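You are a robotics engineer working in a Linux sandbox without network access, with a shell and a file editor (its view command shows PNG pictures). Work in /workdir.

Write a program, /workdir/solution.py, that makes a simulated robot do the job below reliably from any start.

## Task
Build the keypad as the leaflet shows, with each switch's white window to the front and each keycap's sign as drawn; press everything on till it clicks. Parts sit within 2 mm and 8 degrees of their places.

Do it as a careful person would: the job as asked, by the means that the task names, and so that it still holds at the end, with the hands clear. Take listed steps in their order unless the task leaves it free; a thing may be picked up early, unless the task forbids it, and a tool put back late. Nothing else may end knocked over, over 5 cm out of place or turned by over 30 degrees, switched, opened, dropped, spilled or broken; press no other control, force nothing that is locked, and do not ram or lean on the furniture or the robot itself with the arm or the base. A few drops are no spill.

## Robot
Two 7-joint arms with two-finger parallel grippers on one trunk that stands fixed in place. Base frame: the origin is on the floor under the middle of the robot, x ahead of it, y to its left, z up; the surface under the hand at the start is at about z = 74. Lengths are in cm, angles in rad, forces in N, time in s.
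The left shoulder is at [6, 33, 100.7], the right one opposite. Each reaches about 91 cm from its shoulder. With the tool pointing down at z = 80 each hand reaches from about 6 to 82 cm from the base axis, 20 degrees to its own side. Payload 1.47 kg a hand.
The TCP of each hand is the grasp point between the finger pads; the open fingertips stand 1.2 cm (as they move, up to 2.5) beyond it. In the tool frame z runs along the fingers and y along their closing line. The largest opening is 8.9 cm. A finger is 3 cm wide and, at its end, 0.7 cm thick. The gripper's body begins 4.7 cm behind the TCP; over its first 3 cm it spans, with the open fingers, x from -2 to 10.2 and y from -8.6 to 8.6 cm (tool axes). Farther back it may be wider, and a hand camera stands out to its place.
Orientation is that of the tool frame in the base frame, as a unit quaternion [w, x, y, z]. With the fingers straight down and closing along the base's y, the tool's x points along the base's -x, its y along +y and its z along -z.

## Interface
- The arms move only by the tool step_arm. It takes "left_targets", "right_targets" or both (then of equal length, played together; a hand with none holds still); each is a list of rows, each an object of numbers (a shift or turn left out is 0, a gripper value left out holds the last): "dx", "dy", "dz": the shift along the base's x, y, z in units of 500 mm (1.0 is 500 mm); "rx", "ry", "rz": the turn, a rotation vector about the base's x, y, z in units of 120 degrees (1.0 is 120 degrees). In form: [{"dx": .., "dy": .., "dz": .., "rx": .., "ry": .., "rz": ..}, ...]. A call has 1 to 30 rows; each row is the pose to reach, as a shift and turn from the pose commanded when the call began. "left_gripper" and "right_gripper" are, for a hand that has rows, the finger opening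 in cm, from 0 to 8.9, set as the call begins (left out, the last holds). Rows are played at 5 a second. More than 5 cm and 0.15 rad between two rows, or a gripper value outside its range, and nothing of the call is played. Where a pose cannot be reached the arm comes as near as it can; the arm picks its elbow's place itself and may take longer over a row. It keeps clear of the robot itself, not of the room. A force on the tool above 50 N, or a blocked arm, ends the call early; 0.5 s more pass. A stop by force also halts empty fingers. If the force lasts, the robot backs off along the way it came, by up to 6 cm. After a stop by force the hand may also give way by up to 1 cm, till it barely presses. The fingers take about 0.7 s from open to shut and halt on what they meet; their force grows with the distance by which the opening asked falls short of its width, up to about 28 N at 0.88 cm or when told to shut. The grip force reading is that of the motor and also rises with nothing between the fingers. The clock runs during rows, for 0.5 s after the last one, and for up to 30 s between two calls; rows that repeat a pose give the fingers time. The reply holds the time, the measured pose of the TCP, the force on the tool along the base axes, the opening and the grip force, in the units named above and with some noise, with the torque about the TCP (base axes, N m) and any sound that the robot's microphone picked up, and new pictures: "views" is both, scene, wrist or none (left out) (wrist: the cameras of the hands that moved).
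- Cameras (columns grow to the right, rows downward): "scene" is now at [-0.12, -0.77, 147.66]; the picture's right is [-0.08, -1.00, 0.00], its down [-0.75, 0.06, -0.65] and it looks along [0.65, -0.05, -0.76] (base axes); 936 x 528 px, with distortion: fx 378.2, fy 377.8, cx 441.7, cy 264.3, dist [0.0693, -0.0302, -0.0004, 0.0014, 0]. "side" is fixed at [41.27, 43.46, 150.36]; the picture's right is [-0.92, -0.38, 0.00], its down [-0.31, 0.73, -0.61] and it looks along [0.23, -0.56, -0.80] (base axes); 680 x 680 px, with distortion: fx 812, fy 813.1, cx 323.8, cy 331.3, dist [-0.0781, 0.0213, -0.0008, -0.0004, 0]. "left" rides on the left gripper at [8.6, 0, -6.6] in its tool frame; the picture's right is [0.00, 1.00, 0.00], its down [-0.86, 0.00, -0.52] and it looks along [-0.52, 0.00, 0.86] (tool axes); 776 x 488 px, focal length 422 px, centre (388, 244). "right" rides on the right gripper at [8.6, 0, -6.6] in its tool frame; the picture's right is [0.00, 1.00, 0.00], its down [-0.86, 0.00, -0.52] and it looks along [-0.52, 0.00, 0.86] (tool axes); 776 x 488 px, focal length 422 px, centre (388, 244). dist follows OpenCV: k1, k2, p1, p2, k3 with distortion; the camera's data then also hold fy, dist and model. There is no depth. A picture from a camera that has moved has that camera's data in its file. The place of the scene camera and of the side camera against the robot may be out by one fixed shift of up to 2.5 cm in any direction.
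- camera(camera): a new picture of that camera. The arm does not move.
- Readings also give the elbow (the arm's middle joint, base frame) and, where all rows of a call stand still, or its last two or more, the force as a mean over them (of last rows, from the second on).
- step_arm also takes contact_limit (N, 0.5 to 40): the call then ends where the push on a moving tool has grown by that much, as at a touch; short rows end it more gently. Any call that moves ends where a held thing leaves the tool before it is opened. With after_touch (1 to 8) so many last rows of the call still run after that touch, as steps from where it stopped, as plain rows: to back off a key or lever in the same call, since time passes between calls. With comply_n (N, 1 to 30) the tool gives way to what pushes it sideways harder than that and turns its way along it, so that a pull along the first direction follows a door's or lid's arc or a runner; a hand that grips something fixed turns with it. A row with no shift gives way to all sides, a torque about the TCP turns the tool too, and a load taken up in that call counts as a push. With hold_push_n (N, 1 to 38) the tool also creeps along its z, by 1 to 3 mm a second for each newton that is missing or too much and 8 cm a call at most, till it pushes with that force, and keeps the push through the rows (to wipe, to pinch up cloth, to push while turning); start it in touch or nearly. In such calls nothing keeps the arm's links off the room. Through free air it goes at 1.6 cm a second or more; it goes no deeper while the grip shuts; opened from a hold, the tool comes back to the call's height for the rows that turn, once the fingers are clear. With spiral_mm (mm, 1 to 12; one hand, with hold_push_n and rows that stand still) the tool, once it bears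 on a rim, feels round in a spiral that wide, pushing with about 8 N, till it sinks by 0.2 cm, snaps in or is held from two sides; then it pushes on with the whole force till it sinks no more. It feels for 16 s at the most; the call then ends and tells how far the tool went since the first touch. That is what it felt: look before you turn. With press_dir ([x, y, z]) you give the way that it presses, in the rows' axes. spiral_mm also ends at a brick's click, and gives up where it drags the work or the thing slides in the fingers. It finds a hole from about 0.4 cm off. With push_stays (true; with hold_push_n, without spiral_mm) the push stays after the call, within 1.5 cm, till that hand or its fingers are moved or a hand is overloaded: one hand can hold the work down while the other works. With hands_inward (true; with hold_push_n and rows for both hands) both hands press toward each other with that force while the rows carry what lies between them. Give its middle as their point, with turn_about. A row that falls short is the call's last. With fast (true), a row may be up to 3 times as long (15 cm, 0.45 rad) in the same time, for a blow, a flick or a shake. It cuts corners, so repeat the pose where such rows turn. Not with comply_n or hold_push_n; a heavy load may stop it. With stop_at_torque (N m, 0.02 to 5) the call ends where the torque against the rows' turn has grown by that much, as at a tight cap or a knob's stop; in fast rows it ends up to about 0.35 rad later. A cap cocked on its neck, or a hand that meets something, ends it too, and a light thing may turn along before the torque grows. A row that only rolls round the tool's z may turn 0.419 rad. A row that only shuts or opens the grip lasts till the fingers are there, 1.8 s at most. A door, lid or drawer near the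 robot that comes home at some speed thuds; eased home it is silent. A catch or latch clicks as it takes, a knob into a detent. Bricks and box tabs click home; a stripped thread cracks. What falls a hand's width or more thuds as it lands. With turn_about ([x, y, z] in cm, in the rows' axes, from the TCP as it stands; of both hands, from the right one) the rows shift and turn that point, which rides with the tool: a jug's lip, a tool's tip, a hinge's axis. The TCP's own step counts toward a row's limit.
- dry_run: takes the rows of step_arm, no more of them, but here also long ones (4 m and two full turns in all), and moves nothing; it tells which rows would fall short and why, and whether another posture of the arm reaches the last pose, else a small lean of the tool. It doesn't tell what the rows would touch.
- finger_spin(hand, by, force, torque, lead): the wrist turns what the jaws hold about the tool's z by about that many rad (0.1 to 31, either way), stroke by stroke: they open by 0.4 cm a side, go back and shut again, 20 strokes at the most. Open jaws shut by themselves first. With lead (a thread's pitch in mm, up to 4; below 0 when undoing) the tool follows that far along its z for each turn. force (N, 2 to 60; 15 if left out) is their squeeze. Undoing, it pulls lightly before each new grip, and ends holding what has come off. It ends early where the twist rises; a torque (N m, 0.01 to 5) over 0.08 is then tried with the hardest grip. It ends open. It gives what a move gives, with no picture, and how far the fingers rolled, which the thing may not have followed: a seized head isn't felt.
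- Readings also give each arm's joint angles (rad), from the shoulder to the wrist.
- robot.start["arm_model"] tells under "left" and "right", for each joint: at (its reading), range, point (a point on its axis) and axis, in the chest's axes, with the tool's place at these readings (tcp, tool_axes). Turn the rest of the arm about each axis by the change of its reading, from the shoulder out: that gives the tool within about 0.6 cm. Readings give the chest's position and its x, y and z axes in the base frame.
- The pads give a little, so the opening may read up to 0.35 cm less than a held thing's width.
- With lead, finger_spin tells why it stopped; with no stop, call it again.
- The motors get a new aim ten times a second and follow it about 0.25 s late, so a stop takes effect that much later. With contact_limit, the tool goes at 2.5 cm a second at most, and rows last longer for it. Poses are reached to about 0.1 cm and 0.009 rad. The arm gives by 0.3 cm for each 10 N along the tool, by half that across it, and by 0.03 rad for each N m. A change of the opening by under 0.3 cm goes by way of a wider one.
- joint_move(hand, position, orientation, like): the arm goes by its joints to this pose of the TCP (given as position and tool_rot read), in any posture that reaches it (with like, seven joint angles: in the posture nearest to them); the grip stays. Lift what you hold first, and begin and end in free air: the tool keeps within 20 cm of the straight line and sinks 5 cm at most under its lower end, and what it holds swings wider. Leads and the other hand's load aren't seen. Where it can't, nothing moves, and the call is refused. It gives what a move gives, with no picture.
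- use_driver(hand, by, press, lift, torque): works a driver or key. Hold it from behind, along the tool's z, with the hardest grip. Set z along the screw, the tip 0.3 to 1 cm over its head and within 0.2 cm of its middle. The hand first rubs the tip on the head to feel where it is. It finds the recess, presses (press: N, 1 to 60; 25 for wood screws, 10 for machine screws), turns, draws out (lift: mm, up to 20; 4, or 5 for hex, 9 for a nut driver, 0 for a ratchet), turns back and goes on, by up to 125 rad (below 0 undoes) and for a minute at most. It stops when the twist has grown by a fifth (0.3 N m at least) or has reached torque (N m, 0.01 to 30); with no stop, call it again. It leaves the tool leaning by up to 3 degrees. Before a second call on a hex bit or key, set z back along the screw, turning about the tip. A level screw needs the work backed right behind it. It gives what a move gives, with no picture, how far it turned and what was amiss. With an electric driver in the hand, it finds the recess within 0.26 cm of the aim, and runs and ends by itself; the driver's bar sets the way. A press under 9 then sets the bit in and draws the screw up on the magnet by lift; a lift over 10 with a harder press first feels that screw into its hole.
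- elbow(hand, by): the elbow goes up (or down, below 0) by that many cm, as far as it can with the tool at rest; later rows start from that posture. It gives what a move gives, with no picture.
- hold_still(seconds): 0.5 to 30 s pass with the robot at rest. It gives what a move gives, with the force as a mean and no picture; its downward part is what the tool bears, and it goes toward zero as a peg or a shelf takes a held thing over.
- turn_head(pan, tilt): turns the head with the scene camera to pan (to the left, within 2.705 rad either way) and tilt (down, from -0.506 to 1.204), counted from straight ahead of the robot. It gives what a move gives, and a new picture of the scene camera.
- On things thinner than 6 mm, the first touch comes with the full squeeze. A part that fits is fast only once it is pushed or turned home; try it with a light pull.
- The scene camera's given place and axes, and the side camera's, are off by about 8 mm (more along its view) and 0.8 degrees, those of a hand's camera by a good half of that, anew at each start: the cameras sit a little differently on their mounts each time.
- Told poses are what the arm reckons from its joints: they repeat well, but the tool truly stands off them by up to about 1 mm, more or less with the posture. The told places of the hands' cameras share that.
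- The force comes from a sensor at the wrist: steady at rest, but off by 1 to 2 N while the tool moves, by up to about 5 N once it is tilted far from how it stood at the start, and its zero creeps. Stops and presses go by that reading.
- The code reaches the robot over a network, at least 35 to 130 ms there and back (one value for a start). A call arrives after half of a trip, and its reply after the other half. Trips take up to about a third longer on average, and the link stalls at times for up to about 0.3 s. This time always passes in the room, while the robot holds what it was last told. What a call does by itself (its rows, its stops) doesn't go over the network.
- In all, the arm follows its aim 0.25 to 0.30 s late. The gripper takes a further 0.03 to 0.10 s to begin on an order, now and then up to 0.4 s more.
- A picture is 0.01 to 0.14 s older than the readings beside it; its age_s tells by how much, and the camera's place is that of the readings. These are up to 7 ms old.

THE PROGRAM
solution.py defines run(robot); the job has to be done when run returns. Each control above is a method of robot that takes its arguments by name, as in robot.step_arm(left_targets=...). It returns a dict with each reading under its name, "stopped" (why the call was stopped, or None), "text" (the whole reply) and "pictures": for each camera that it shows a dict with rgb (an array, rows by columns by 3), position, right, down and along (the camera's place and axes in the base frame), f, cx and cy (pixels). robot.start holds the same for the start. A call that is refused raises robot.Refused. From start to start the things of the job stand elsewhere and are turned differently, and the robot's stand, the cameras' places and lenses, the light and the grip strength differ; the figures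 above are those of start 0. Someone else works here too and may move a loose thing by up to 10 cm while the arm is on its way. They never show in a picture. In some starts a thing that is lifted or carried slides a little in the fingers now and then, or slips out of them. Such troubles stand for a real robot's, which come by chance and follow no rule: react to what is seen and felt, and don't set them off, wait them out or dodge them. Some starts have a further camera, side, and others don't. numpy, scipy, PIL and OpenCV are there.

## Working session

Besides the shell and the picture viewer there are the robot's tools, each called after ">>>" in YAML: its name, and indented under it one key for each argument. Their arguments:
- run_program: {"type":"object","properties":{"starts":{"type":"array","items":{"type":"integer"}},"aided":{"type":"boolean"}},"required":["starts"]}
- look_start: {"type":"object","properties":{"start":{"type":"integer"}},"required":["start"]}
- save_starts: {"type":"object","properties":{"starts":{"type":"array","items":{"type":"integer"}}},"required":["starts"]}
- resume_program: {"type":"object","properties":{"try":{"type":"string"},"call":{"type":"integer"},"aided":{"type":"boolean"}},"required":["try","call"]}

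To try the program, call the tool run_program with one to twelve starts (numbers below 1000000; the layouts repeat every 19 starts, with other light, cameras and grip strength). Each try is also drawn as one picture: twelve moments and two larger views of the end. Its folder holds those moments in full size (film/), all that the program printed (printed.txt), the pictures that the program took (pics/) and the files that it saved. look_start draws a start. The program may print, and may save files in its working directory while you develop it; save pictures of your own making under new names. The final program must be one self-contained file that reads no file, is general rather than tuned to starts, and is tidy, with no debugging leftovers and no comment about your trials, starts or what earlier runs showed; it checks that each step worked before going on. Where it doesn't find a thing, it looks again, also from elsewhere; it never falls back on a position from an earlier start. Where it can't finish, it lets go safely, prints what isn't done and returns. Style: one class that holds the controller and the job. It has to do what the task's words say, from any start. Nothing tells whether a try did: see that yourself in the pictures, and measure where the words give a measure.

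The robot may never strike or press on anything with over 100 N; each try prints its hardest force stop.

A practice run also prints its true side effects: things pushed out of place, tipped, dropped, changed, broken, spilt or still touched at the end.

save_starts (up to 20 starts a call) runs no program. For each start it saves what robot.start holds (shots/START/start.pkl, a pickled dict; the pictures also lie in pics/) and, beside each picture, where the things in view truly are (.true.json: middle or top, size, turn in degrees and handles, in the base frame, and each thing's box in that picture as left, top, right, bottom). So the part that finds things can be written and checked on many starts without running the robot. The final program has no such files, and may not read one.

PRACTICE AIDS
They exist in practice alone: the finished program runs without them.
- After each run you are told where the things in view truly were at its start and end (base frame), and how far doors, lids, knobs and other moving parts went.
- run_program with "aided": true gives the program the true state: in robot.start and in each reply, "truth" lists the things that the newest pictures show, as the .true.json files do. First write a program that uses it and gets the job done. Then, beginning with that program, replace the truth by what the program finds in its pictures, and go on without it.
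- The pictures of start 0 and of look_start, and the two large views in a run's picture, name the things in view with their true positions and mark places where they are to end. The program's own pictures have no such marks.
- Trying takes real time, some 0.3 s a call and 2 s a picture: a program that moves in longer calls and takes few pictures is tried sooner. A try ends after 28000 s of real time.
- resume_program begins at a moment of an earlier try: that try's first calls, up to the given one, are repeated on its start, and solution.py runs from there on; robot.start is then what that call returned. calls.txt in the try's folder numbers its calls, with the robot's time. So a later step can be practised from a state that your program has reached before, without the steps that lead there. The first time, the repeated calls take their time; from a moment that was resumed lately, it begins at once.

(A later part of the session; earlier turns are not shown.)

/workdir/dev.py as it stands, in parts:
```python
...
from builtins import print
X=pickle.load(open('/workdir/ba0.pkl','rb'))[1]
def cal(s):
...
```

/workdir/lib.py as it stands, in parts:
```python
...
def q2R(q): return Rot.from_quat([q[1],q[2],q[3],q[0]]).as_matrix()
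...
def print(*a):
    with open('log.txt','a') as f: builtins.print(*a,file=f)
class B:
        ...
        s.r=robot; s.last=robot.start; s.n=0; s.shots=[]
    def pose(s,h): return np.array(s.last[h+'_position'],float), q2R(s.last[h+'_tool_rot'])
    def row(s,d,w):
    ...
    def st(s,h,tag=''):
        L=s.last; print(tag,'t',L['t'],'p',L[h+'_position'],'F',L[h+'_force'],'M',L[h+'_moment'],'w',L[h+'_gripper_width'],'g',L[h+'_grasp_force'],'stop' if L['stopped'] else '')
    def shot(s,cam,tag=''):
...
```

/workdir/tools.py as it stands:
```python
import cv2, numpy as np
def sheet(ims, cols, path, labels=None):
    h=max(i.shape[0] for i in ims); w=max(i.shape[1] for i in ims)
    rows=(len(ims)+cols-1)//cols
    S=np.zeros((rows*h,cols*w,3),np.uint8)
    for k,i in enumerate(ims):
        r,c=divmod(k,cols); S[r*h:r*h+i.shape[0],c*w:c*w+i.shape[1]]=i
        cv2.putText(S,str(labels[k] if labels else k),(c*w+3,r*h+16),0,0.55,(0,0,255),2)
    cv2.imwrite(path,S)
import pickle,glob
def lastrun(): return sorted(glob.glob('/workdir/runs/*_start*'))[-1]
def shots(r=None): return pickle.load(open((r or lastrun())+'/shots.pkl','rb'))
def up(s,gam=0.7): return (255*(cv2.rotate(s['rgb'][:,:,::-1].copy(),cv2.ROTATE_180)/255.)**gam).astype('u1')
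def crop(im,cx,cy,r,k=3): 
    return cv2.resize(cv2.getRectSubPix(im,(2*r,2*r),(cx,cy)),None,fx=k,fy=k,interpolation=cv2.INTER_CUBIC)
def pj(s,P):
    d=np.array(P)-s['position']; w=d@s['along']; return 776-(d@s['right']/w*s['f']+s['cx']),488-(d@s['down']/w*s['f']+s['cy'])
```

View /workdir/v/a.png

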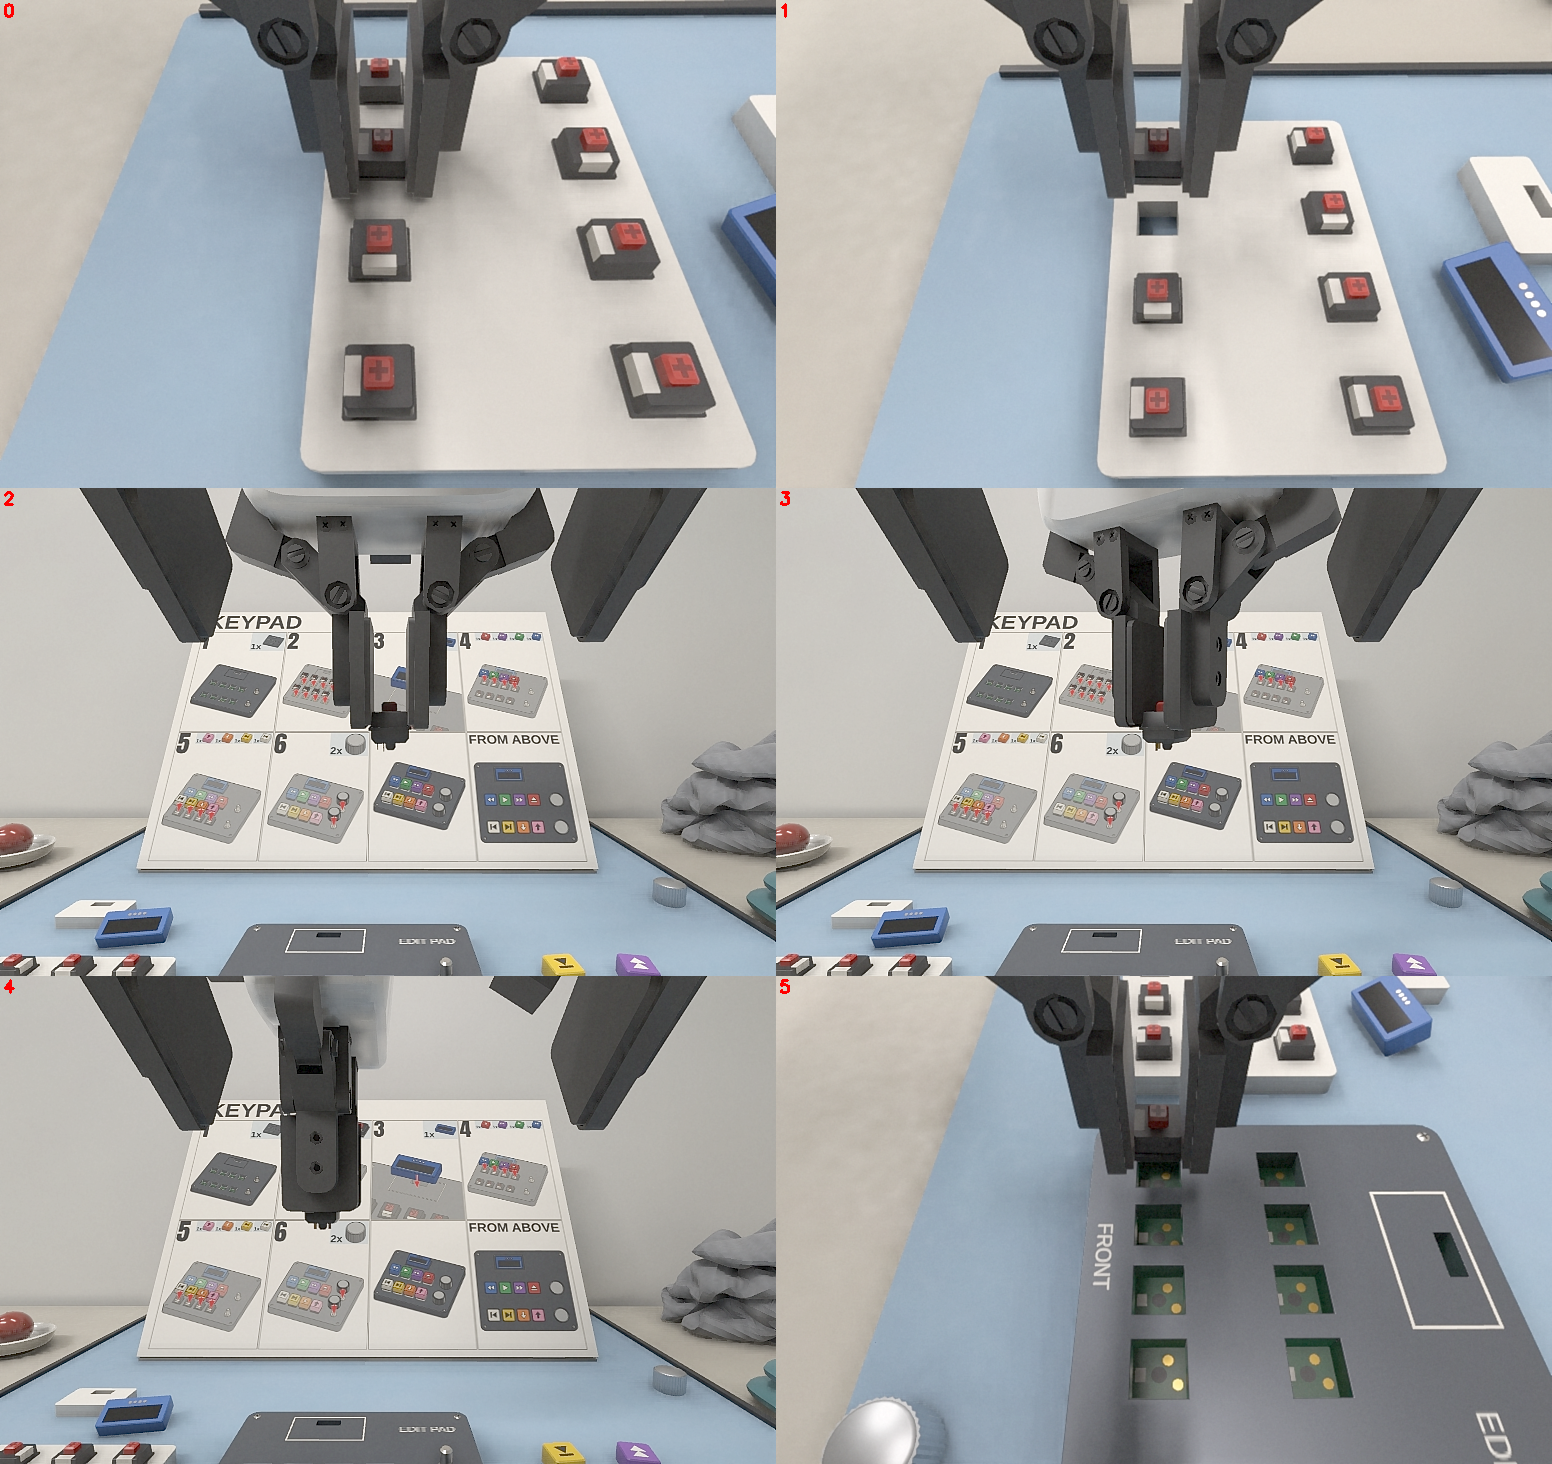

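View /workdir/v/b.png

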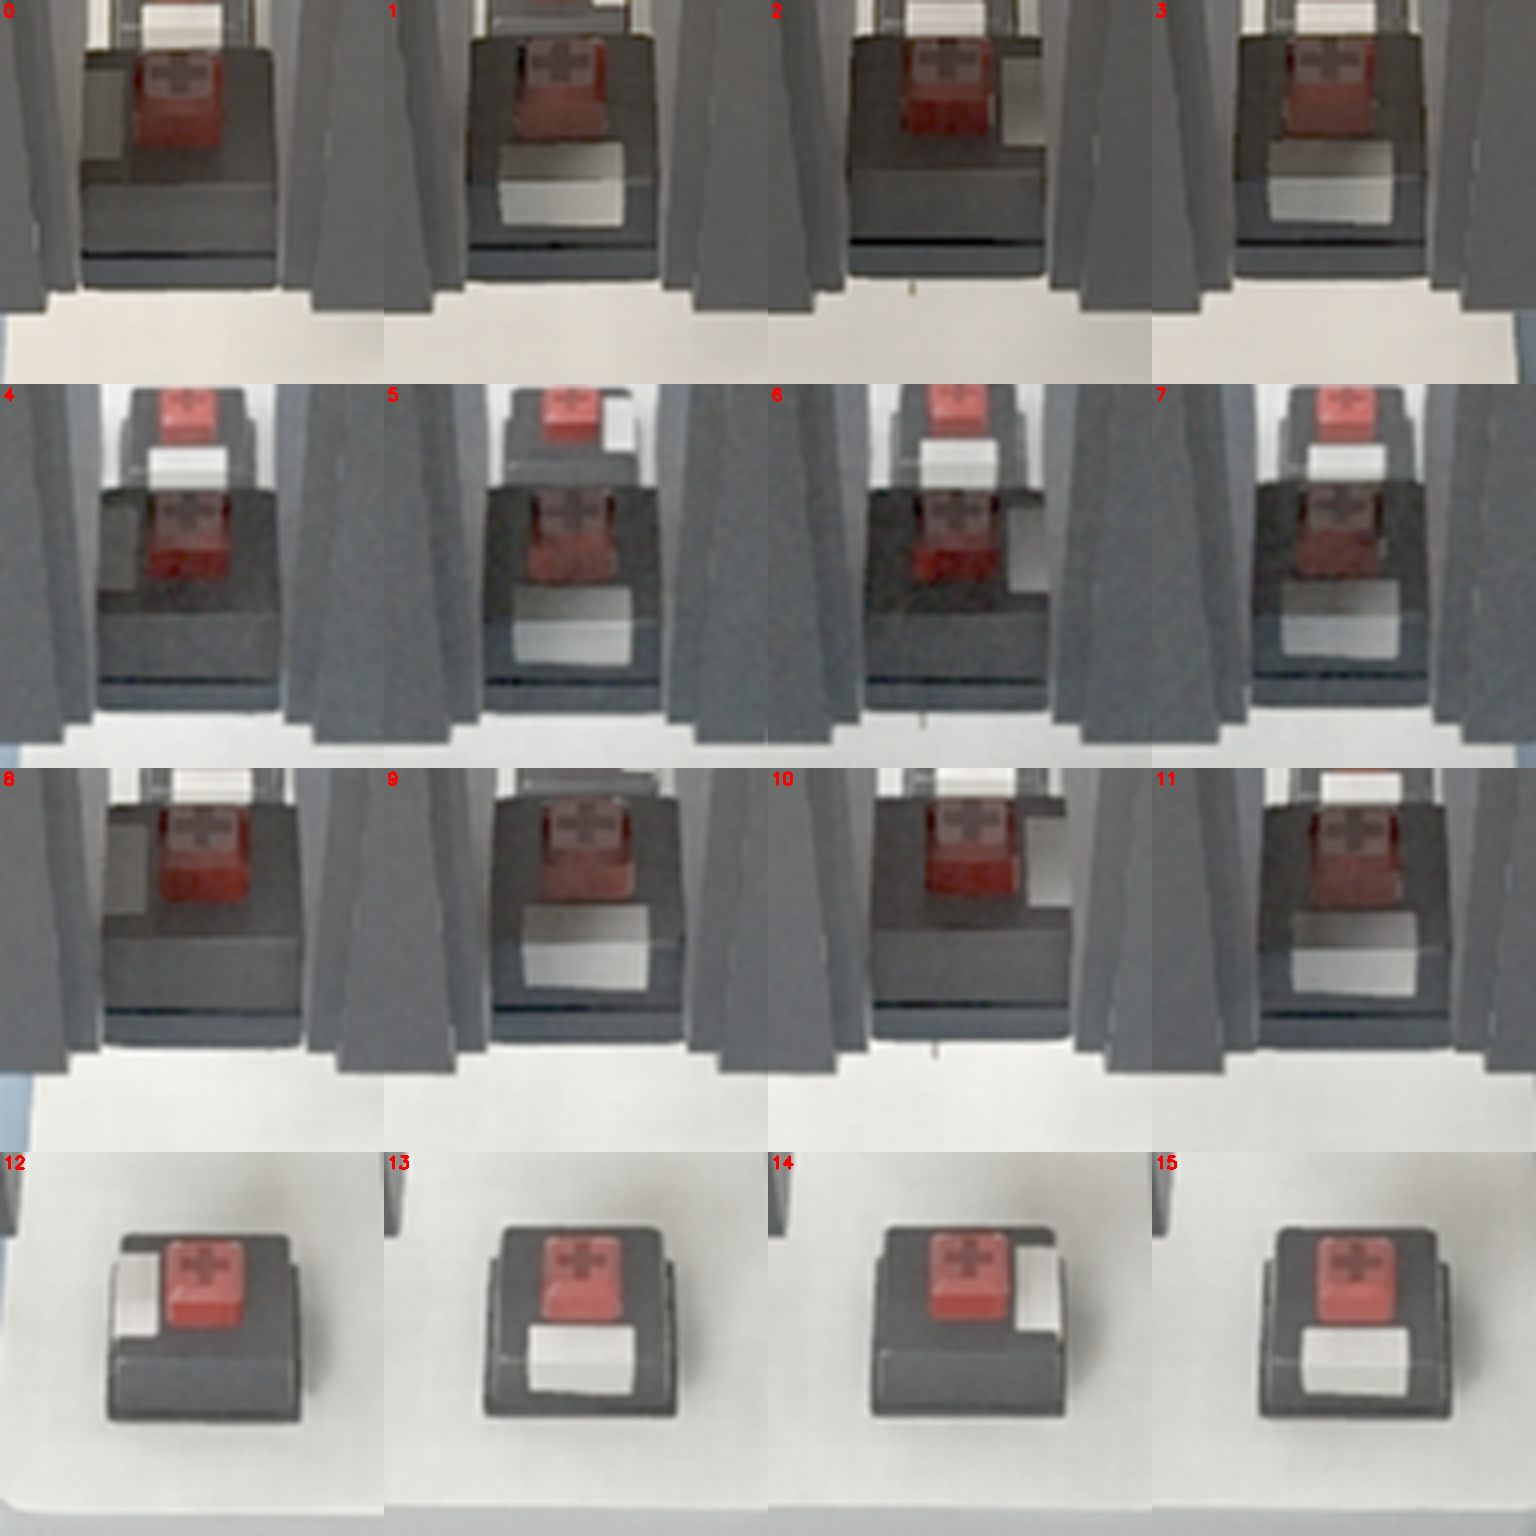

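```bash
mkdir -p /workdir/src && cd /workdir && cat > src/a_geometry.py <<'EOF'
"""Builds the keypad of the leaflet: switches, screen, two rows of keycaps, knobs.

Every part has a small polygon model.  The hand cameras find a part by comparing drawn models
with the picture and measure its pose by fitting the model's edges.  A planner picks the hand
and the grasp that suit both the part's pose and its seat, and each part is pressed till it clicks.
Lengths are in cm, forces in N, angles in rad; a pose is a 4 x 4 matrix.
"""
from itertools import product
from types import SimpleNamespace as Record

import cv2
import numpy as np
from scipy import ndimage
from scipy.spatial import ConvexHull
from scipy.spatial.transform import Rotation

X, Y, Z = np.eye(3)
DEG = np.pi / 180


# ---------------------------------------------------------------- poses

def shift(at):
    pose = np.eye(4)
    pose[:3, 3] = at
    return pose


def turn(vector):
    pose = np.eye(4)
    pose[:3, :3] = cv2.Rodrigues(np.asarray(vector, float))[0]
    return pose


def inverse(pose):
    return np.linalg.inv(pose)


def moved(pose, points):
    return np.asarray(points) @ pose[:3, :3].T + pose[:3, 3]


def origin(pose):
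    return pose[:3, 3]


def placed(pose, at):
    """The pose's orientation at another position."""
    return shift(at - origin(pose)) @ pose


def nudged(pose, step):
    """The pose shifted by step[:3] and turned about its own origin by step[3:]."""
    return placed(turn(step[3:6]) @ pose, origin(pose) + step[:3])


def difference(start, goal):
    """The step that nudges one pose into the other."""
    spin = Rotation.from_matrix(goal[:3, :3] @ start[:3, :3].T).as_rotvec()
    return np.r_[origin(goal) - origin(start), spin]


def length(vectors):
    return np.linalg.norm(vectors, axis=-1)


def unit(vectors):
    return vectors / (length(vectors)[..., None] + 1e-9)


def tilt(pose):
    return np.arccos(np.clip(pose[2, 2], -1, 1))


def grid(*axes):
    return np.stack(np.meshgrid(*axes, indexing="ij"), -1).reshape(-1, len(axes))


# ---------------------------------------------------------------- models

def outline(half_x, half_y, z, radius=0.0, x=0.0, y=0.0, steps=3):
    """A level rectangle with rounded corners."""
    corners = []
    for k, (sx, sy) in enumerate([(1, 1), (-1, 1), (-1, -1), (1, -1)]):
        for angle in np.linspace(k, k + 1, steps + 1 if radius else 1) * np.pi / 2:
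            corners.append([x + sx * (half_x - radius) + radius * np.cos(angle),
                            y + sy * (half_y - radius) + radius * np.sin(angle), z])
    return np.array(corners)


def circle(radius, z, x=0.0, y=0.0, sides=20):
    angles = np.arange(sides) * 2 * np.pi / sides
    return np.c_[x + radius * np.cos(angles), y + radius * np.sin(angles), np.full(sides, z)]


def solid(low, high, colour, marks=(), side=None):
    """The faces between two outlines, then flat marks on them: (corners, colour, group)."""
    walls = [np.array([low[k - 1], low[k], high[k], high[k - 1]]) for k in range(len(low))]
    return ([(low, colour, "under"), (high, colour, "top")]
            + [(wall, side or colour, "side") for wall in walls]
            + [(np.array(corners), paint, "mark") for corners, paint in marks])


def prism(ring, height, colour, marks=(), side=None):
    return solid(ring, ring + height * Z, colour, marks, side)


def model(*solids, spacing=0.12):
    """Joins convex solids that are stacked along z and samples their edges."""
    groups, faces, samples = {}, [], []
    for number, pieces in enumerate(solids):
        middle = np.vstack([pieces[0][0], pieces[1][0]]).mean(0)
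        for corners, colour, name in pieces:
            group = groups.setdefault((colour, name, number), len(groups))
            centre, following = corners.mean(0), np.roll(corners, -1, 0)
            normal = unit(np.cross(corners - centre, following - centre).sum(0))
            for a, b in zip(corners, following):
                count = max(1, round(length(b - a) / spacing))
                samples += [(a + (b - a) * (k + 0.5) / count, unit(b - a), len(faces),
                             min(1.0, length(b - a) / spacing)) for k in range(count)]
            faces.append((corners, centre, normal * np.sign(normal @ (centre - middle)),
                          group, middle[2]))
    rings, centres, normals, group, level = zip(*faces)
    spots, tangents, face, weight = map(np.array, zip(*samples))
    points, ends = np.vstack(rings), np.cumsum([len(ring) for ring in rings])
    return Record(points=points, spans=list(zip(np.r_[0, ends[:-1]], ends)),
                  centres=np.array(centres), normals=np.array(normals), group=np.array(group),
                  level=np.array(level), colours=np.array([key[0] for key in groups], float),
                  spots=spots, tangents=tangents, face=face, weight=weight,
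                  middle=(points.min(0) + points.max(0)) / 2,
                  radius=length(np.ptp(points, axis=0)) / 2)
EOF
cat > src/c_vision.py <<'EOF'


# ---------------------------------------------------------------- pictures
# A view is a picture with its camera: rgb, focal length f, centre, pose, and the fingers in it.

def pixels(view, points):
    """Projects points that are given in the camera's own frame."""
    return points[..., :2] / np.maximum(points[..., 2:], 0.3) * view.f + view.centre


def project(view, points):
    return pixels(view, moved(inverse(view.pose), points))


def on_level(view, spots, z):
    """Where the rays through these pixels meet the height z."""
    flat = (np.asarray(spots, float) - view.centre) / view.f
    rays = np.concatenate([flat, np.ones_like(flat[..., :1])], -1) @ view.pose[:3, :3].T
    return origin(view.pose) + rays * (z - view.pose[2, 3]) / np.minimum(rays[..., 2:], -0.05)


def sample(image, spots, method=cv2.INTER_LINEAR):
    return cv2.remap(image, spots.astype("f4"), None, method, borderMode=cv2.BORDER_REPLICATE)


def paint(canvas, view, shape, pose, values, zoom=1):
    """Draws a model, posed in the camera's frame, with one value for each face."""
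    eye = origin(inverse(pose))
    spots = (pixels(view, moved(pose, shape.points)) + 0.5) * zoom - 0.5
    spots = np.round(np.clip(spots, -3e4, 3e4) * 16).astype("i4")
    facing = ((eye - shape.centres) * shape.normals).sum(1) > 0
    order = np.argsort(-abs(shape.level - eye[2]), kind="stable")
    for k in order[facing[order]]:
        cv2.fillConvexPoly(canvas, spots[slice(*shape.spans[k])], values[k], shift=4)


def cover(view, things):
    """The pixels that posed models take up, with a margin."""
    mask = np.zeros(view.rgb.shape[:2], "u1")
    for shape, pose in things:
        paint(mask, view, shape, inverse(view.pose) @ pose, [1] * len(shape.spans))
    return cv2.dilate(mask, np.ones((7, 7), "u1"))


def edge_profiles(view, things, pose, reach):
    """Samples the visible edges of a group of models and reads the picture across each.

    Returns the samples in the group's frame, their pixels, normals and weights, and how much
    the picture looks like that edge at each half pixel within the reach.
    """
    height, width = view.hidden.shape
    labels = np.zeros((2 * height, 2 * width), "i4")
    firsts = np.cumsum([1] + [len(shape.colours) for shape, _ in things])
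    depths = [-length(origin(pose @ own)) for _, own in things[1:]]
    rows = []
    for k in [0, *(1 + np.argsort(depths))]:
        shape, own = things[k]
        here = pose @ own
        paint(labels, view, shape, here, (firsts[k] + shape.group).tolist(), 2)
        rays = unit(origin(inverse(here)) - shape.centres)
        front = ((rays * shape.normals).sum(1) > 0.03)[shape.face]
        face = shape.face[front]
        rows.append((moved(own, shape.spots[front]), shape.tangents[front] @ own[:3, :3].T,
                     moved(own, shape.centres[face]), firsts[k] + shape.group[face],
                     shape.weight[front]))
    points, tangents, centres, label, weight = map(np.concatenate, zip(*rows))
    spots = pixels(view, moved(pose, points))
    along = unit(pixels(view, moved(pose, points + 0.01 * tangents)) - spots)
    normals = along[:, ::-1] * [1, -1]
    normals *= np.sign(((spots - pixels(view, moved(pose, centres))) * normals).sum(1))[:, None]

    def look_up(image, at, zoom):
        column, row = np.clip((at + 0.5) * zoom, 0, np.array(image.shape[::-1]) - 1).astype(int).T
        return image[row, column]

    inner, outer = (look_up(labels, spots + side * normals, 2) for side in (-0.8, 1.0))
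    keep = ((inner == label) & (outer != label) & (look_up(view.hidden, spots, 1) == 0)
            & (spots > 4).all(1) & (spots < [width - 5, height - 5]).all(1))
    if keep.sum() < 12:
        return None
    points, spots, along, normals, inner, outer, weight = (
        a[keep] for a in (points, spots, along, normals, inner, outer, weight))
    steps = np.arange(-2 * reach - 3, 2 * reach + 4) / 2
    lines = spots[:, None] + steps[:, None] * normals[:, None]
    seen = sum(sample(view.rgb, lines + k * along[:, None]) for k in (-1, 0, 1)) / 3
    slope = seen[:, 1:-5] + seen[:, 2:-4] - seen[:, 4:-2] - seen[:, 5:-1]
    slope /= 25 + 0.5 * ndimage.uniform_filter1d(seen.mean(2), 9, axis=1)[:, 3:-3, None]
    colours = np.vstack([np.zeros(3)] + [shape.colours for shape, _ in things])
    contrast = colours[inner] - colours[outer]
    known = (outer > 0) & (length(contrast) > 25)
    response = np.where(known[:, None], (slope * unit(contrast)[:, None]).sum(2), length(slope))
    weight = weight * np.where(known, 1.0, np.where(outer > 0, 0.15, 0.7))
    return points, spots, normals, weight, response


def edge_targets(view, things, pose, reach):
    """Pairs edge samples with the edges of the picture; a wide reach first slides all together."""
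    profiles = edge_profiles(view, things, pose, reach)
    if profiles is None:
        return None
    points, spots, normals, weight, response = profiles
    steps = np.arange(-2 * reach, 2 * reach + 1) / 2
    rows = np.arange(len(spots))
    expected = np.zeros(len(spots))
    if reach > 3:
        slides = grid(*[np.arange(1 - reach, reach)] * 2)
        slides = slides[length(slides) <= reach - 1]
        index = np.round(2 * (slides @ normals.T + reach)).astype(int)
        score = np.tanh(np.maximum(response, 0))[rows, index] @ weight
        expected = normals @ slides[np.argmax(score * (1 - 0.1 * length(slides) / reach))]
    peaks = (response[:, 1:-1] >= response[:, :-2]) & (response[:, 1:-1] > response[:, 2:])
    near = np.exp(-0.5 * ((steps[1:-1] - expected[:, None]) / min(reach * 0.6, 2.5)) ** 2)
    best = 1 + np.argmax(peaks * response[:, 1:-1] * near, axis=1)
    before, top, after = (response[rows, best + k] for k in (-1, 0, 1))
    offset = steps[best] + np.clip(0.25 * (after - before) / (2 * top - before - after + 1e-6), -1, 1)
    trust = peaks[rows, best - 1] * np.clip((top - 0.15) / 0.35, 0, 1)
    return points, spots + offset[:, None] * normals, normals, weight, trust


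def align(views, things, poses_of, sigmas, reaches=(6, 3, 2)):
    """Finds the parameters for which the models' edges lie on those of the pictures.

    poses_of gives the group's pose in each camera's frame; sigmas say how far from zero the
    parameters may be.  Returns them and the share of edges that fit in the worst view.
    """
    sigmas = np.asarray(sigmas, float)
    x = np.zeros(len(sigmas))
    for reach in reaches:
        pairs = [edge_targets(view, things, pose, reach) for view, pose in zip(views, poses_of(x))]
        if any(pair is None for pair in pairs):
            return x, 0.0

        def misses(x):
            return [((pixels(view, moved(pose, points)) - targets) * normals).sum(1)
                    for view, pose, (points, targets, normals, _, _) in zip(views, poses_of(x), pairs)]

        weight = np.concatenate([pair[3] * pair[4] for pair in pairs]) * EDGE_WEIGHT
        for scale in (reach, reach / 2, 1.0, 0.6):
            miss = np.concatenate(misses(x))
            slopes = np.array([np.concatenate(misses(x + step)) - miss
                               for step in 1e-4 * np.eye(len(x))]) / 1e-4
            weighted = slopes * weight / (1 + (miss / scale) ** 2)
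            x = x - np.linalg.solve(weighted @ slopes.T + np.diag(sigmas ** -2),
                                    weighted @ miss + x / sigmas ** 2)
    return x, min(np.average(pair[4] * (abs(miss) < 0.9), weights=pair[3])
                  for miss, pair in zip(misses(x), pairs))


def fit(views, things, pose, sigmas, reaches=(6, 3, 2), axes=np.eye(4)):
    """Refines a pose from pictures.  Its sigmas are for shifts along and turns about the axes."""
    cameras = [inverse(view.pose) for view in views]

    def pose_of(x):
        return nudged(pose, (x.reshape(2, 3) @ axes[:3, :3].T).ravel())

    x, share = align(views, things, lambda x: [camera @ pose_of(x) for camera in cameras],
                     sigmas, reaches)
    return pose_of(x), share
EOF
cat > src/b_parts.py <<'EOF'


# ---------------------------------------------------------------- the kit
# A part's x points to the back of the keypad, its y to the left and its z up.

WHITE, BLACK, GREY, STEEL = (215, 210, 200), (30, 28, 28), (62, 64, 72), (150, 150, 150)
STEM_RED, BOARD_BLUE = (165, 40, 35), (32, 62, 135)
EDGE_WEIGHT = 0.1

PLAY = [[(-0.35, 0.47), (-0.35, -0.47), (0.47, 0)]]
FORWARD = [[(-0.45, 0.43), (-0.45, -0.43), (0.1, 0)], [(0.07, 0.43), (0.07, -0.43), (0.62, 0)]]
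EJECT = [[(-0.47, -0.06), (0.47, -0.06), (0, 0.47)],
         [(-0.47, -0.39), (0.47, -0.39), (0.47, -0.18), (-0.47, -0.18)]]
SKIP = [[(-0.47, 0.4), (-0.47, -0.4), (0.2, 0)],
        [(0.23, -0.41), (0.43, -0.41), (0.43, 0.41), (0.23, 0.41)]]
ARROW = [[(-0.43, 0), (0.43, 0), (0, 0.52)], [(-0.15, -0.5), (0.15, -0.5), (0.15, 0), (-0.15, 0)]]
EOF
cat > build.sh <<'EOF'
#!/bin/sh
cd /workdir && cat src/[a-z]_*.py > sol.py
EOF
chmod +x build.sh; ./build.sh; python3 -c "import sol"
cat > vdev.py <<'EOF'
import pickle, numpy as np, cv2, sol
from sol import *
from tools import sheet, shots
from lib import q2R
np.set_printoptions(suppress=True,precision=3,linewidth=200)
BA=pickle.load(open('/workdir/ba0.pkl','rb'))[1]
def toolpose(s):
    h=s['cam']; T=np.eye(4); T[:3,:3]=q2R(s['read'][h+'_tool_rot']); T[:3,3]=s['read'][h+'_position']; return T
def mkview(s,cal=None):
    T=np.eye(4); T[:3,:3]=np.stack([s['right'],s['down'],s['along']],1); T[:3,3]=s['position']
    if cal is None: k=0 if s['cam']=='left' else 1; cal=BA[6*k:6*k+6]
    v=Record(rgb=s['rgb'].astype('f4'),f=s['f'],centre=np.array([s['cx'],s['cy']])-.5,pose=T@nudged(np.eye(4),cal),told=T,hidden=np.zeros(s['rgb'].shape[:2],'u1'))
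    v.tool=toolpose(s); v.width=s['read'][s['cam']+'_gripper_width']
    return v
def overlay(v,things,T,k=5,r=None,gam=0.6,reach=2,centre=None,rot=True):
    rel=inverse(v.pose)@T
    c=pixels(v,moved(rel@things[0][1],things[0][0].middle if centre is None else centre))
    if r is None: r=int(things[0][0].radius*v.f/length(origin(rel))*1.1)+4
    x0,y0=int(c[0]-r),int(c[1]-r)
    im=cv2.warpAffine(v.rgb[:,:,::-1].copy(),np.array([[k,0,-k*x0+(k-1)/2],[0,k,-k*y0+(k-1)/2]],float),(int(2*r*k),int(2*r*k)),flags=cv2.INTER_CUBIC)
    im=(255*np.clip(im/255.,0,1)**gam).astype('u1')
    p=edge_targets(v,things,rel,reach)
    if p is not None:
        pts,tg,n,w,tr=p; sp=pixels(v,moved(rel,pts))
        for a,b,nn,t,ww in zip(sp,tg,n,tr,w):
            q=(a-[x0,y0]+.5)*k-.5; d=nn[::-1]*[1,-1]*k*0.6
            col=(0,255,0) if t>.5 and length(a-b)<.9 else (0,0,255) if t>.5 else (255,0,255)
            cv2.line(im,tuple(((q-d)*16).astype(int).tolist()),tuple(((q+d)*16).astype(int).tolist()),col,1,cv2.LINE_AA,4)
    return cv2.rotate(im,cv2.ROTATE_180) if rot else im
def wire(v,things,k=2,gam=.6):
    im=cv2.resize((255*np.clip(v.rgb[:,:,::-1]/255.,0,1)**gam).astype('u1'),None,fx=k,fy=k,interpolation=cv2.INTER_CUBIC)
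    lab=np.zeros(im.shape[:2],'i4'); n=1
    for s,T in things:
        paint(lab,v,s,inverse(v.pose)@T,(n+s.group).tolist(),k); n+=len(s.colours)
    e=(lab!=np.roll(lab,1,0))|(lab!=np.roll(lab,1,1)); im[e]=(0,255,0)
    return cv2.rotate(im,cv2.ROTATE_180)
I4=np.eye(4)
EOF
cat > t_own.py <<'EOF'
from vdev import *
S=shots('runs/004_start17')
for i in (28,30,32,34,26,12,13): print(i,S[i]['tag'],S[i]['read'][S[i]['cam']+'_gripper_width'])
from tools import up
sheet([cv2.resize(up(S[i],.5)[:240,60:420],None,fx=2.1,fy=2.1,interpolation=cv2.INTER_CUBIC) for i in (28,30,32,34)]+[cv2.resize(up(S[i],.5)[:240,200:560],None,fx=2.1,fy=2.1,interpolation=cv2.INTER_CUBIC) for i in (31,39)],2,'v/a.png')
EOF
python3 t_own.py
```

```text
28 own 8.89
30 own 4.47
32 own 2.0
34 own 0.0
26 closed 0.0
12 closed 0.0
13 touch 0.0
```

View /workdir/v/a.png

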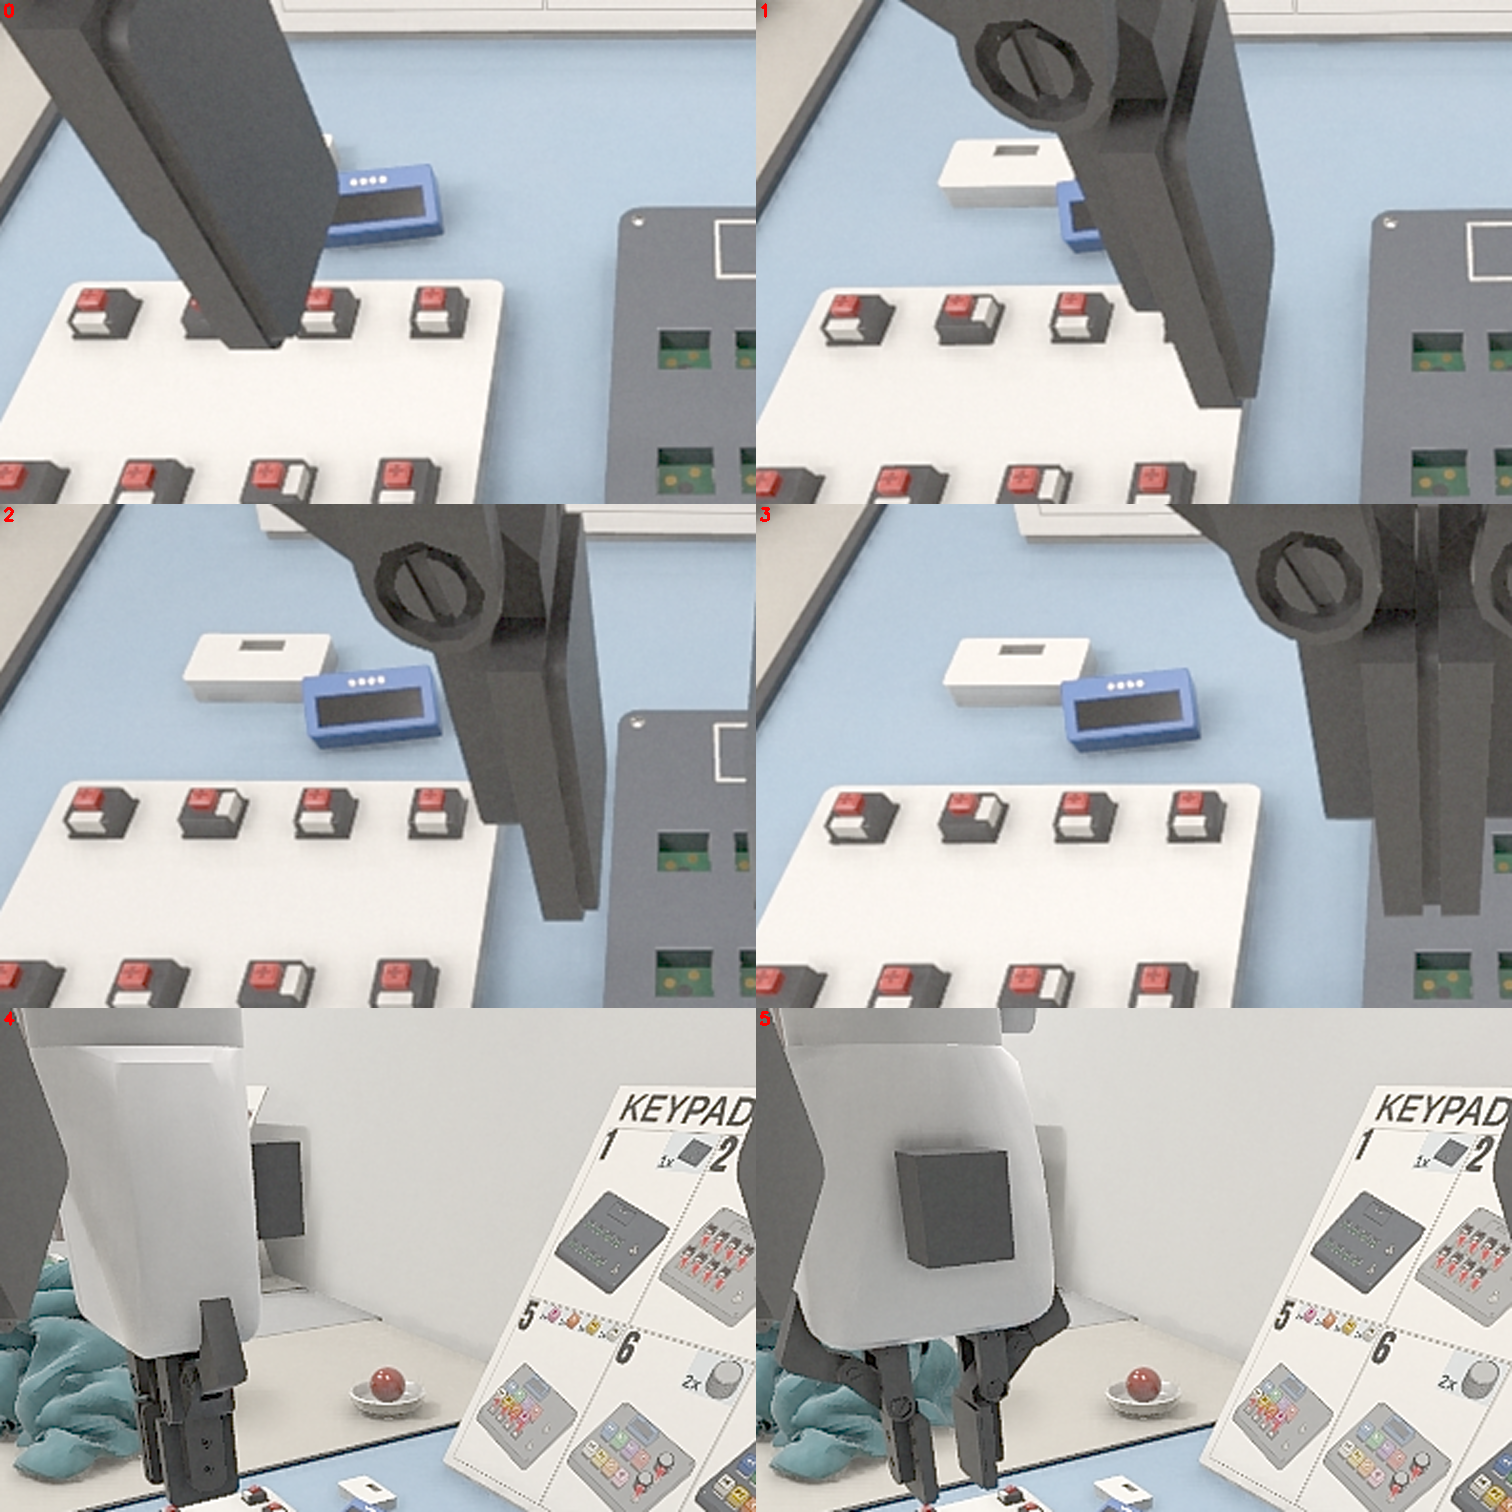

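```bash
cd /workdir && cat >> vdev.py <<'EOF'
from scipy.spatial import cKDTree
def shapefit(build,g,obs,sig=None,its=(6,3,3,2,2,2),gs=0.1,verbose=True):
    """build(g)->dict name->shape ; obs: list of Record(views,name,T,sigmas[,axes]); free poses + shared dims"""
    keys=list(g); g0=dict(g); g=dict(g)
    for o in obs: o.T0=o.T.copy(); o.x=np.zeros(6)
    P=lambda o,x:nudged(o.T0,(x.reshape(2,3)@getattr(o,'axes',I4)[:3,:3].T).ravel())
    for it,r in enumerate(its):
        S=build(g); dS=[build({**g,k:g[k]+1e-6}) for k in keys]
        ng=len(keys); n=ng+6*len(obs); H=np.zeros((n,n)); b=np.zeros(n); allm=[]
        for j,o in enumerate(obs):
            sh=S[o.name]; tree=cKDTree(sh.spots); idx=np.r_[np.arange(ng),ng+6*j+np.arange(6)]
            o.x=o.x.copy()
            if it==0:
                cams=[inverse(v.pose) for v in o.views]
                o.x,_=align(o.views,[(sh,I4)],lambda x:[c@P(o,x) for c in cams],o.sigmas,(getattr(o,'reach',8),3,2))
            o.share=[]
            for v in o.views:
                c=inverse(v.pose); p=edge_targets(v,[(sh,I4)],c@P(o,o.x),min(r,3))
                if p is None: continue
                pts,tg,nn,w,tr=p; k=tree.query(pts)[1]
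                f=lambda s,x:((pixels(v,moved(c@P(o,x),s.spots[k]))-tg)*nn).sum(1)
                m=f(sh,o.x); J=np.array([(f(d[o.name],o.x)-m)/1e-6 if len(d[o.name].spots)==len(sh.spots) else 0*m for d in dS]+[(f(sh,o.x+e)-m)/1e-4 for e in 1e-4*np.eye(6)])
                W=J*w*tr*EDGE_WEIGHT/(1+(m/(r/3))**2); H[np.ix_(idx,idx)]+=W@J.T; b[idx]+=W@m; allm.append(m[tr>.5]); o.share.append(np.average(tr*(abs(m)<.9),weights=w))
        sg=np.r_[[ (sig or {}).get(k,gs) for k in keys],np.concatenate([o.sigmas for o in obs])]
        cur=np.r_[[g[k]-g0[k] for k in keys],np.concatenate([o.x for o in obs])]
        Hi=np.linalg.inv(H+np.diag(sg**-2.)); d=-Hi@(b+cur/sg**2)
        for i,k in enumerate(keys): g[k]+=d[i]
        for j,o in enumerate(obs): o.x=o.x+d[ng+6*j:ng+6*j+6]; o.T=P(o,o.x)
        if verbose: print(it,'median miss',np.median(abs(np.concatenate(allm))).round(3),'share',np.mean([np.mean(o.share) for o in obs if o.share]).round(3))
    print(', '.join('%s=%.3f(%.0f)'%(k,g[k],1000*np.sqrt(Hi[i,i])) for i,k in enumerate(keys)))
    return g
EOF
cat > t_own.py <<'EOF'
from vdev import *
S4=shots('runs/004_start17'); S6=shots('runs/006_start17'); S5=shots('runs/005_start17')
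def face(hw,z0,z1,r,y):
    o=outline(hw,(z1-z0)/2,y,r,y=(z0+z1)/2); return o
# finger frame: z outward from pad (stack axis), x width, y up from the tip
def build(g):
    pad=solid(face(g['phw'],g['p0'],g['p1'],g['pr'],0),face(g['phw'],g['p0'],g['p1'],g['pr'],g['pt']),(30,30,30))
    back=solid(face(g['hw'],0,g['b1'],g['r'],g['pt']),face(g['hw'],0,g['b1'],g['r'],g['t']),(30,30,30))
    rib=solid(face(g['rhw'],g['r0'],6,g['rhw']*.95,g['t']),face(g['rhw'],g['r0'],6,g['rhw']*.95,g['rt']),(30,30,30))
    return {'f':model(pad,back,rib)}
g=dict(phw=1.4,p0=.1,p1=4.1,pr=.3,pt=.17,hw=1.5,b1=4.3,r=.3,t=.72,rhw=.8,r0=.8,rt=1.45)
obs=[]
for s in [S4[i] for i in (28,30,32,34,12,0,14)]+[S6[i] for i in (0,1,8,9,10,12,13,14,24,25)]+[S5[8]]:
    v=mkview(s); w=v.width; d=np.interp(w,[0,2,4.5,8.9],[2.42,2.42,2.25,1.2])
    v.hidden[:60]=1
    for sg in(1,-1):
        T=np.eye(4); T[:3,:3]=np.array([[sg,0,0],[0,0,sg],[0,-1,0]]); T[:3,3]=[0,sg*w/2,d]
        obs.append(Record(views=[v],name='f',T=v.tool@T,sigmas=[.02,.1,.15,.003,.003,.003],axes=v.tool,cam=s['cam']))
g=shapefit(build,g,obs,sig=dict(hw=.01))
for o in obs:
    v=o.views[0]; print(o.cam,v.width,origin(inverse(v.tool)@o.T),np.array(o.share))
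sh=build(g)['f']
sheet([wire(obs[i].views[0],[(sh,obs[i].T),(sh,obs[i+1].T)])[:480,200:1352] for i in (0,2,4)],1,'v/a.png')
EOF
python3 t_own.py
```

```text
0 median miss 0.79 share 0.498
1 median miss 0.602 share 0.554
2 median miss 0.494 share 0.62
3 median miss 0.362 share 0.722
4 median miss 0.329 share 0.737
5 median miss 0.324 share 0.74
phw=1.461(11), p0=0.135(27), p1=3.960(39), pr=0.309(44), pt=0.209(6), hw=1.507(9), b1=4.260(37), r=0.278(39), t=0.718(6), rhw=0.744(24), r0=0.696(27), rt=1.406(10)
left 8.89 [0.    4.406 1.188] [0.744]
left 8.89 [ 0.002 -4.537  1.147] [0.699]
left 4.47 [0.001 2.189 2.31 ] [0.759]
left 4.47 [ 0.003 -2.323  2.294] [0.771]
left 2.0 [-0.     0.954  2.472] [0.821]
left 2.0 [ 0.001 -1.046  2.463] [0.755]
left 0.0 [-0.    -0.159  2.394] [0.847]
left 0.0 [-0.     0.046  2.383] [0.837]
right 0.0 [ 0.001 -0.124  2.404] [0.86]
right 0.0 [-0.     0.075  2.413] [0.816]
right 8.89 [0.    4.371 1.216] [0.827]
right 8.89 [ 0.004 -4.544  1.203] [0.707]
left 8.89 [0.001 4.434 1.172] [0.798]
left 8.89 [ 0.001 -4.488  1.14 ] [0.811]
left 2.44 [0.002 1.19  2.443] [0.7]
left 2.44 [ 0.002 -1.28   2.448] [0.722]
left 2.39 [0.001 1.228 2.476] [0.769]
left 2.39 [ 0.001 -1.195  2.472] [0.793]
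left 5.2 [0.001 2.537 2.209] [0.812]
left 5.2 [ 0.001 -2.656  2.124] [0.696]
left 4.0 [-0.003  1.877  2.24 ] [0.624]
left 4.0 [-0.    -2.019  2.321] [0.661]
left 4.99 [0.002 2.443 2.221] [0.798]
left 4.99 [ 0.003 -2.579  2.198] [0.786]
right 2.76 [-0.003  1.213  2.377] [0.811]
right 2.76 [-0.    -1.532  2.364] [0.798]
right 1.77 [-0.002  0.772  2.359] [0.25]
right 1.77 [-0.002 -0.969  2.354] [0.632]
right 2.6 [-0.003  1.131  2.37 ] [0.686]
right 2.6 [ 0.    -1.339  2.36 ] [0.447]
right 3.43 [0.    1.635 2.384] [0.786]
right 3.43 [ 0.002 -1.789  2.381] [0.836]
right 2.16 [-0.001  0.925  2.467] [0.784]
right 2.16 [ 0.001 -1.135  2.463] [0.784]
left 1.4 [-0.001  0.605  2.438] [0.662]
left 1.4 [-0.    -0.713  2.422] [0.747]
```

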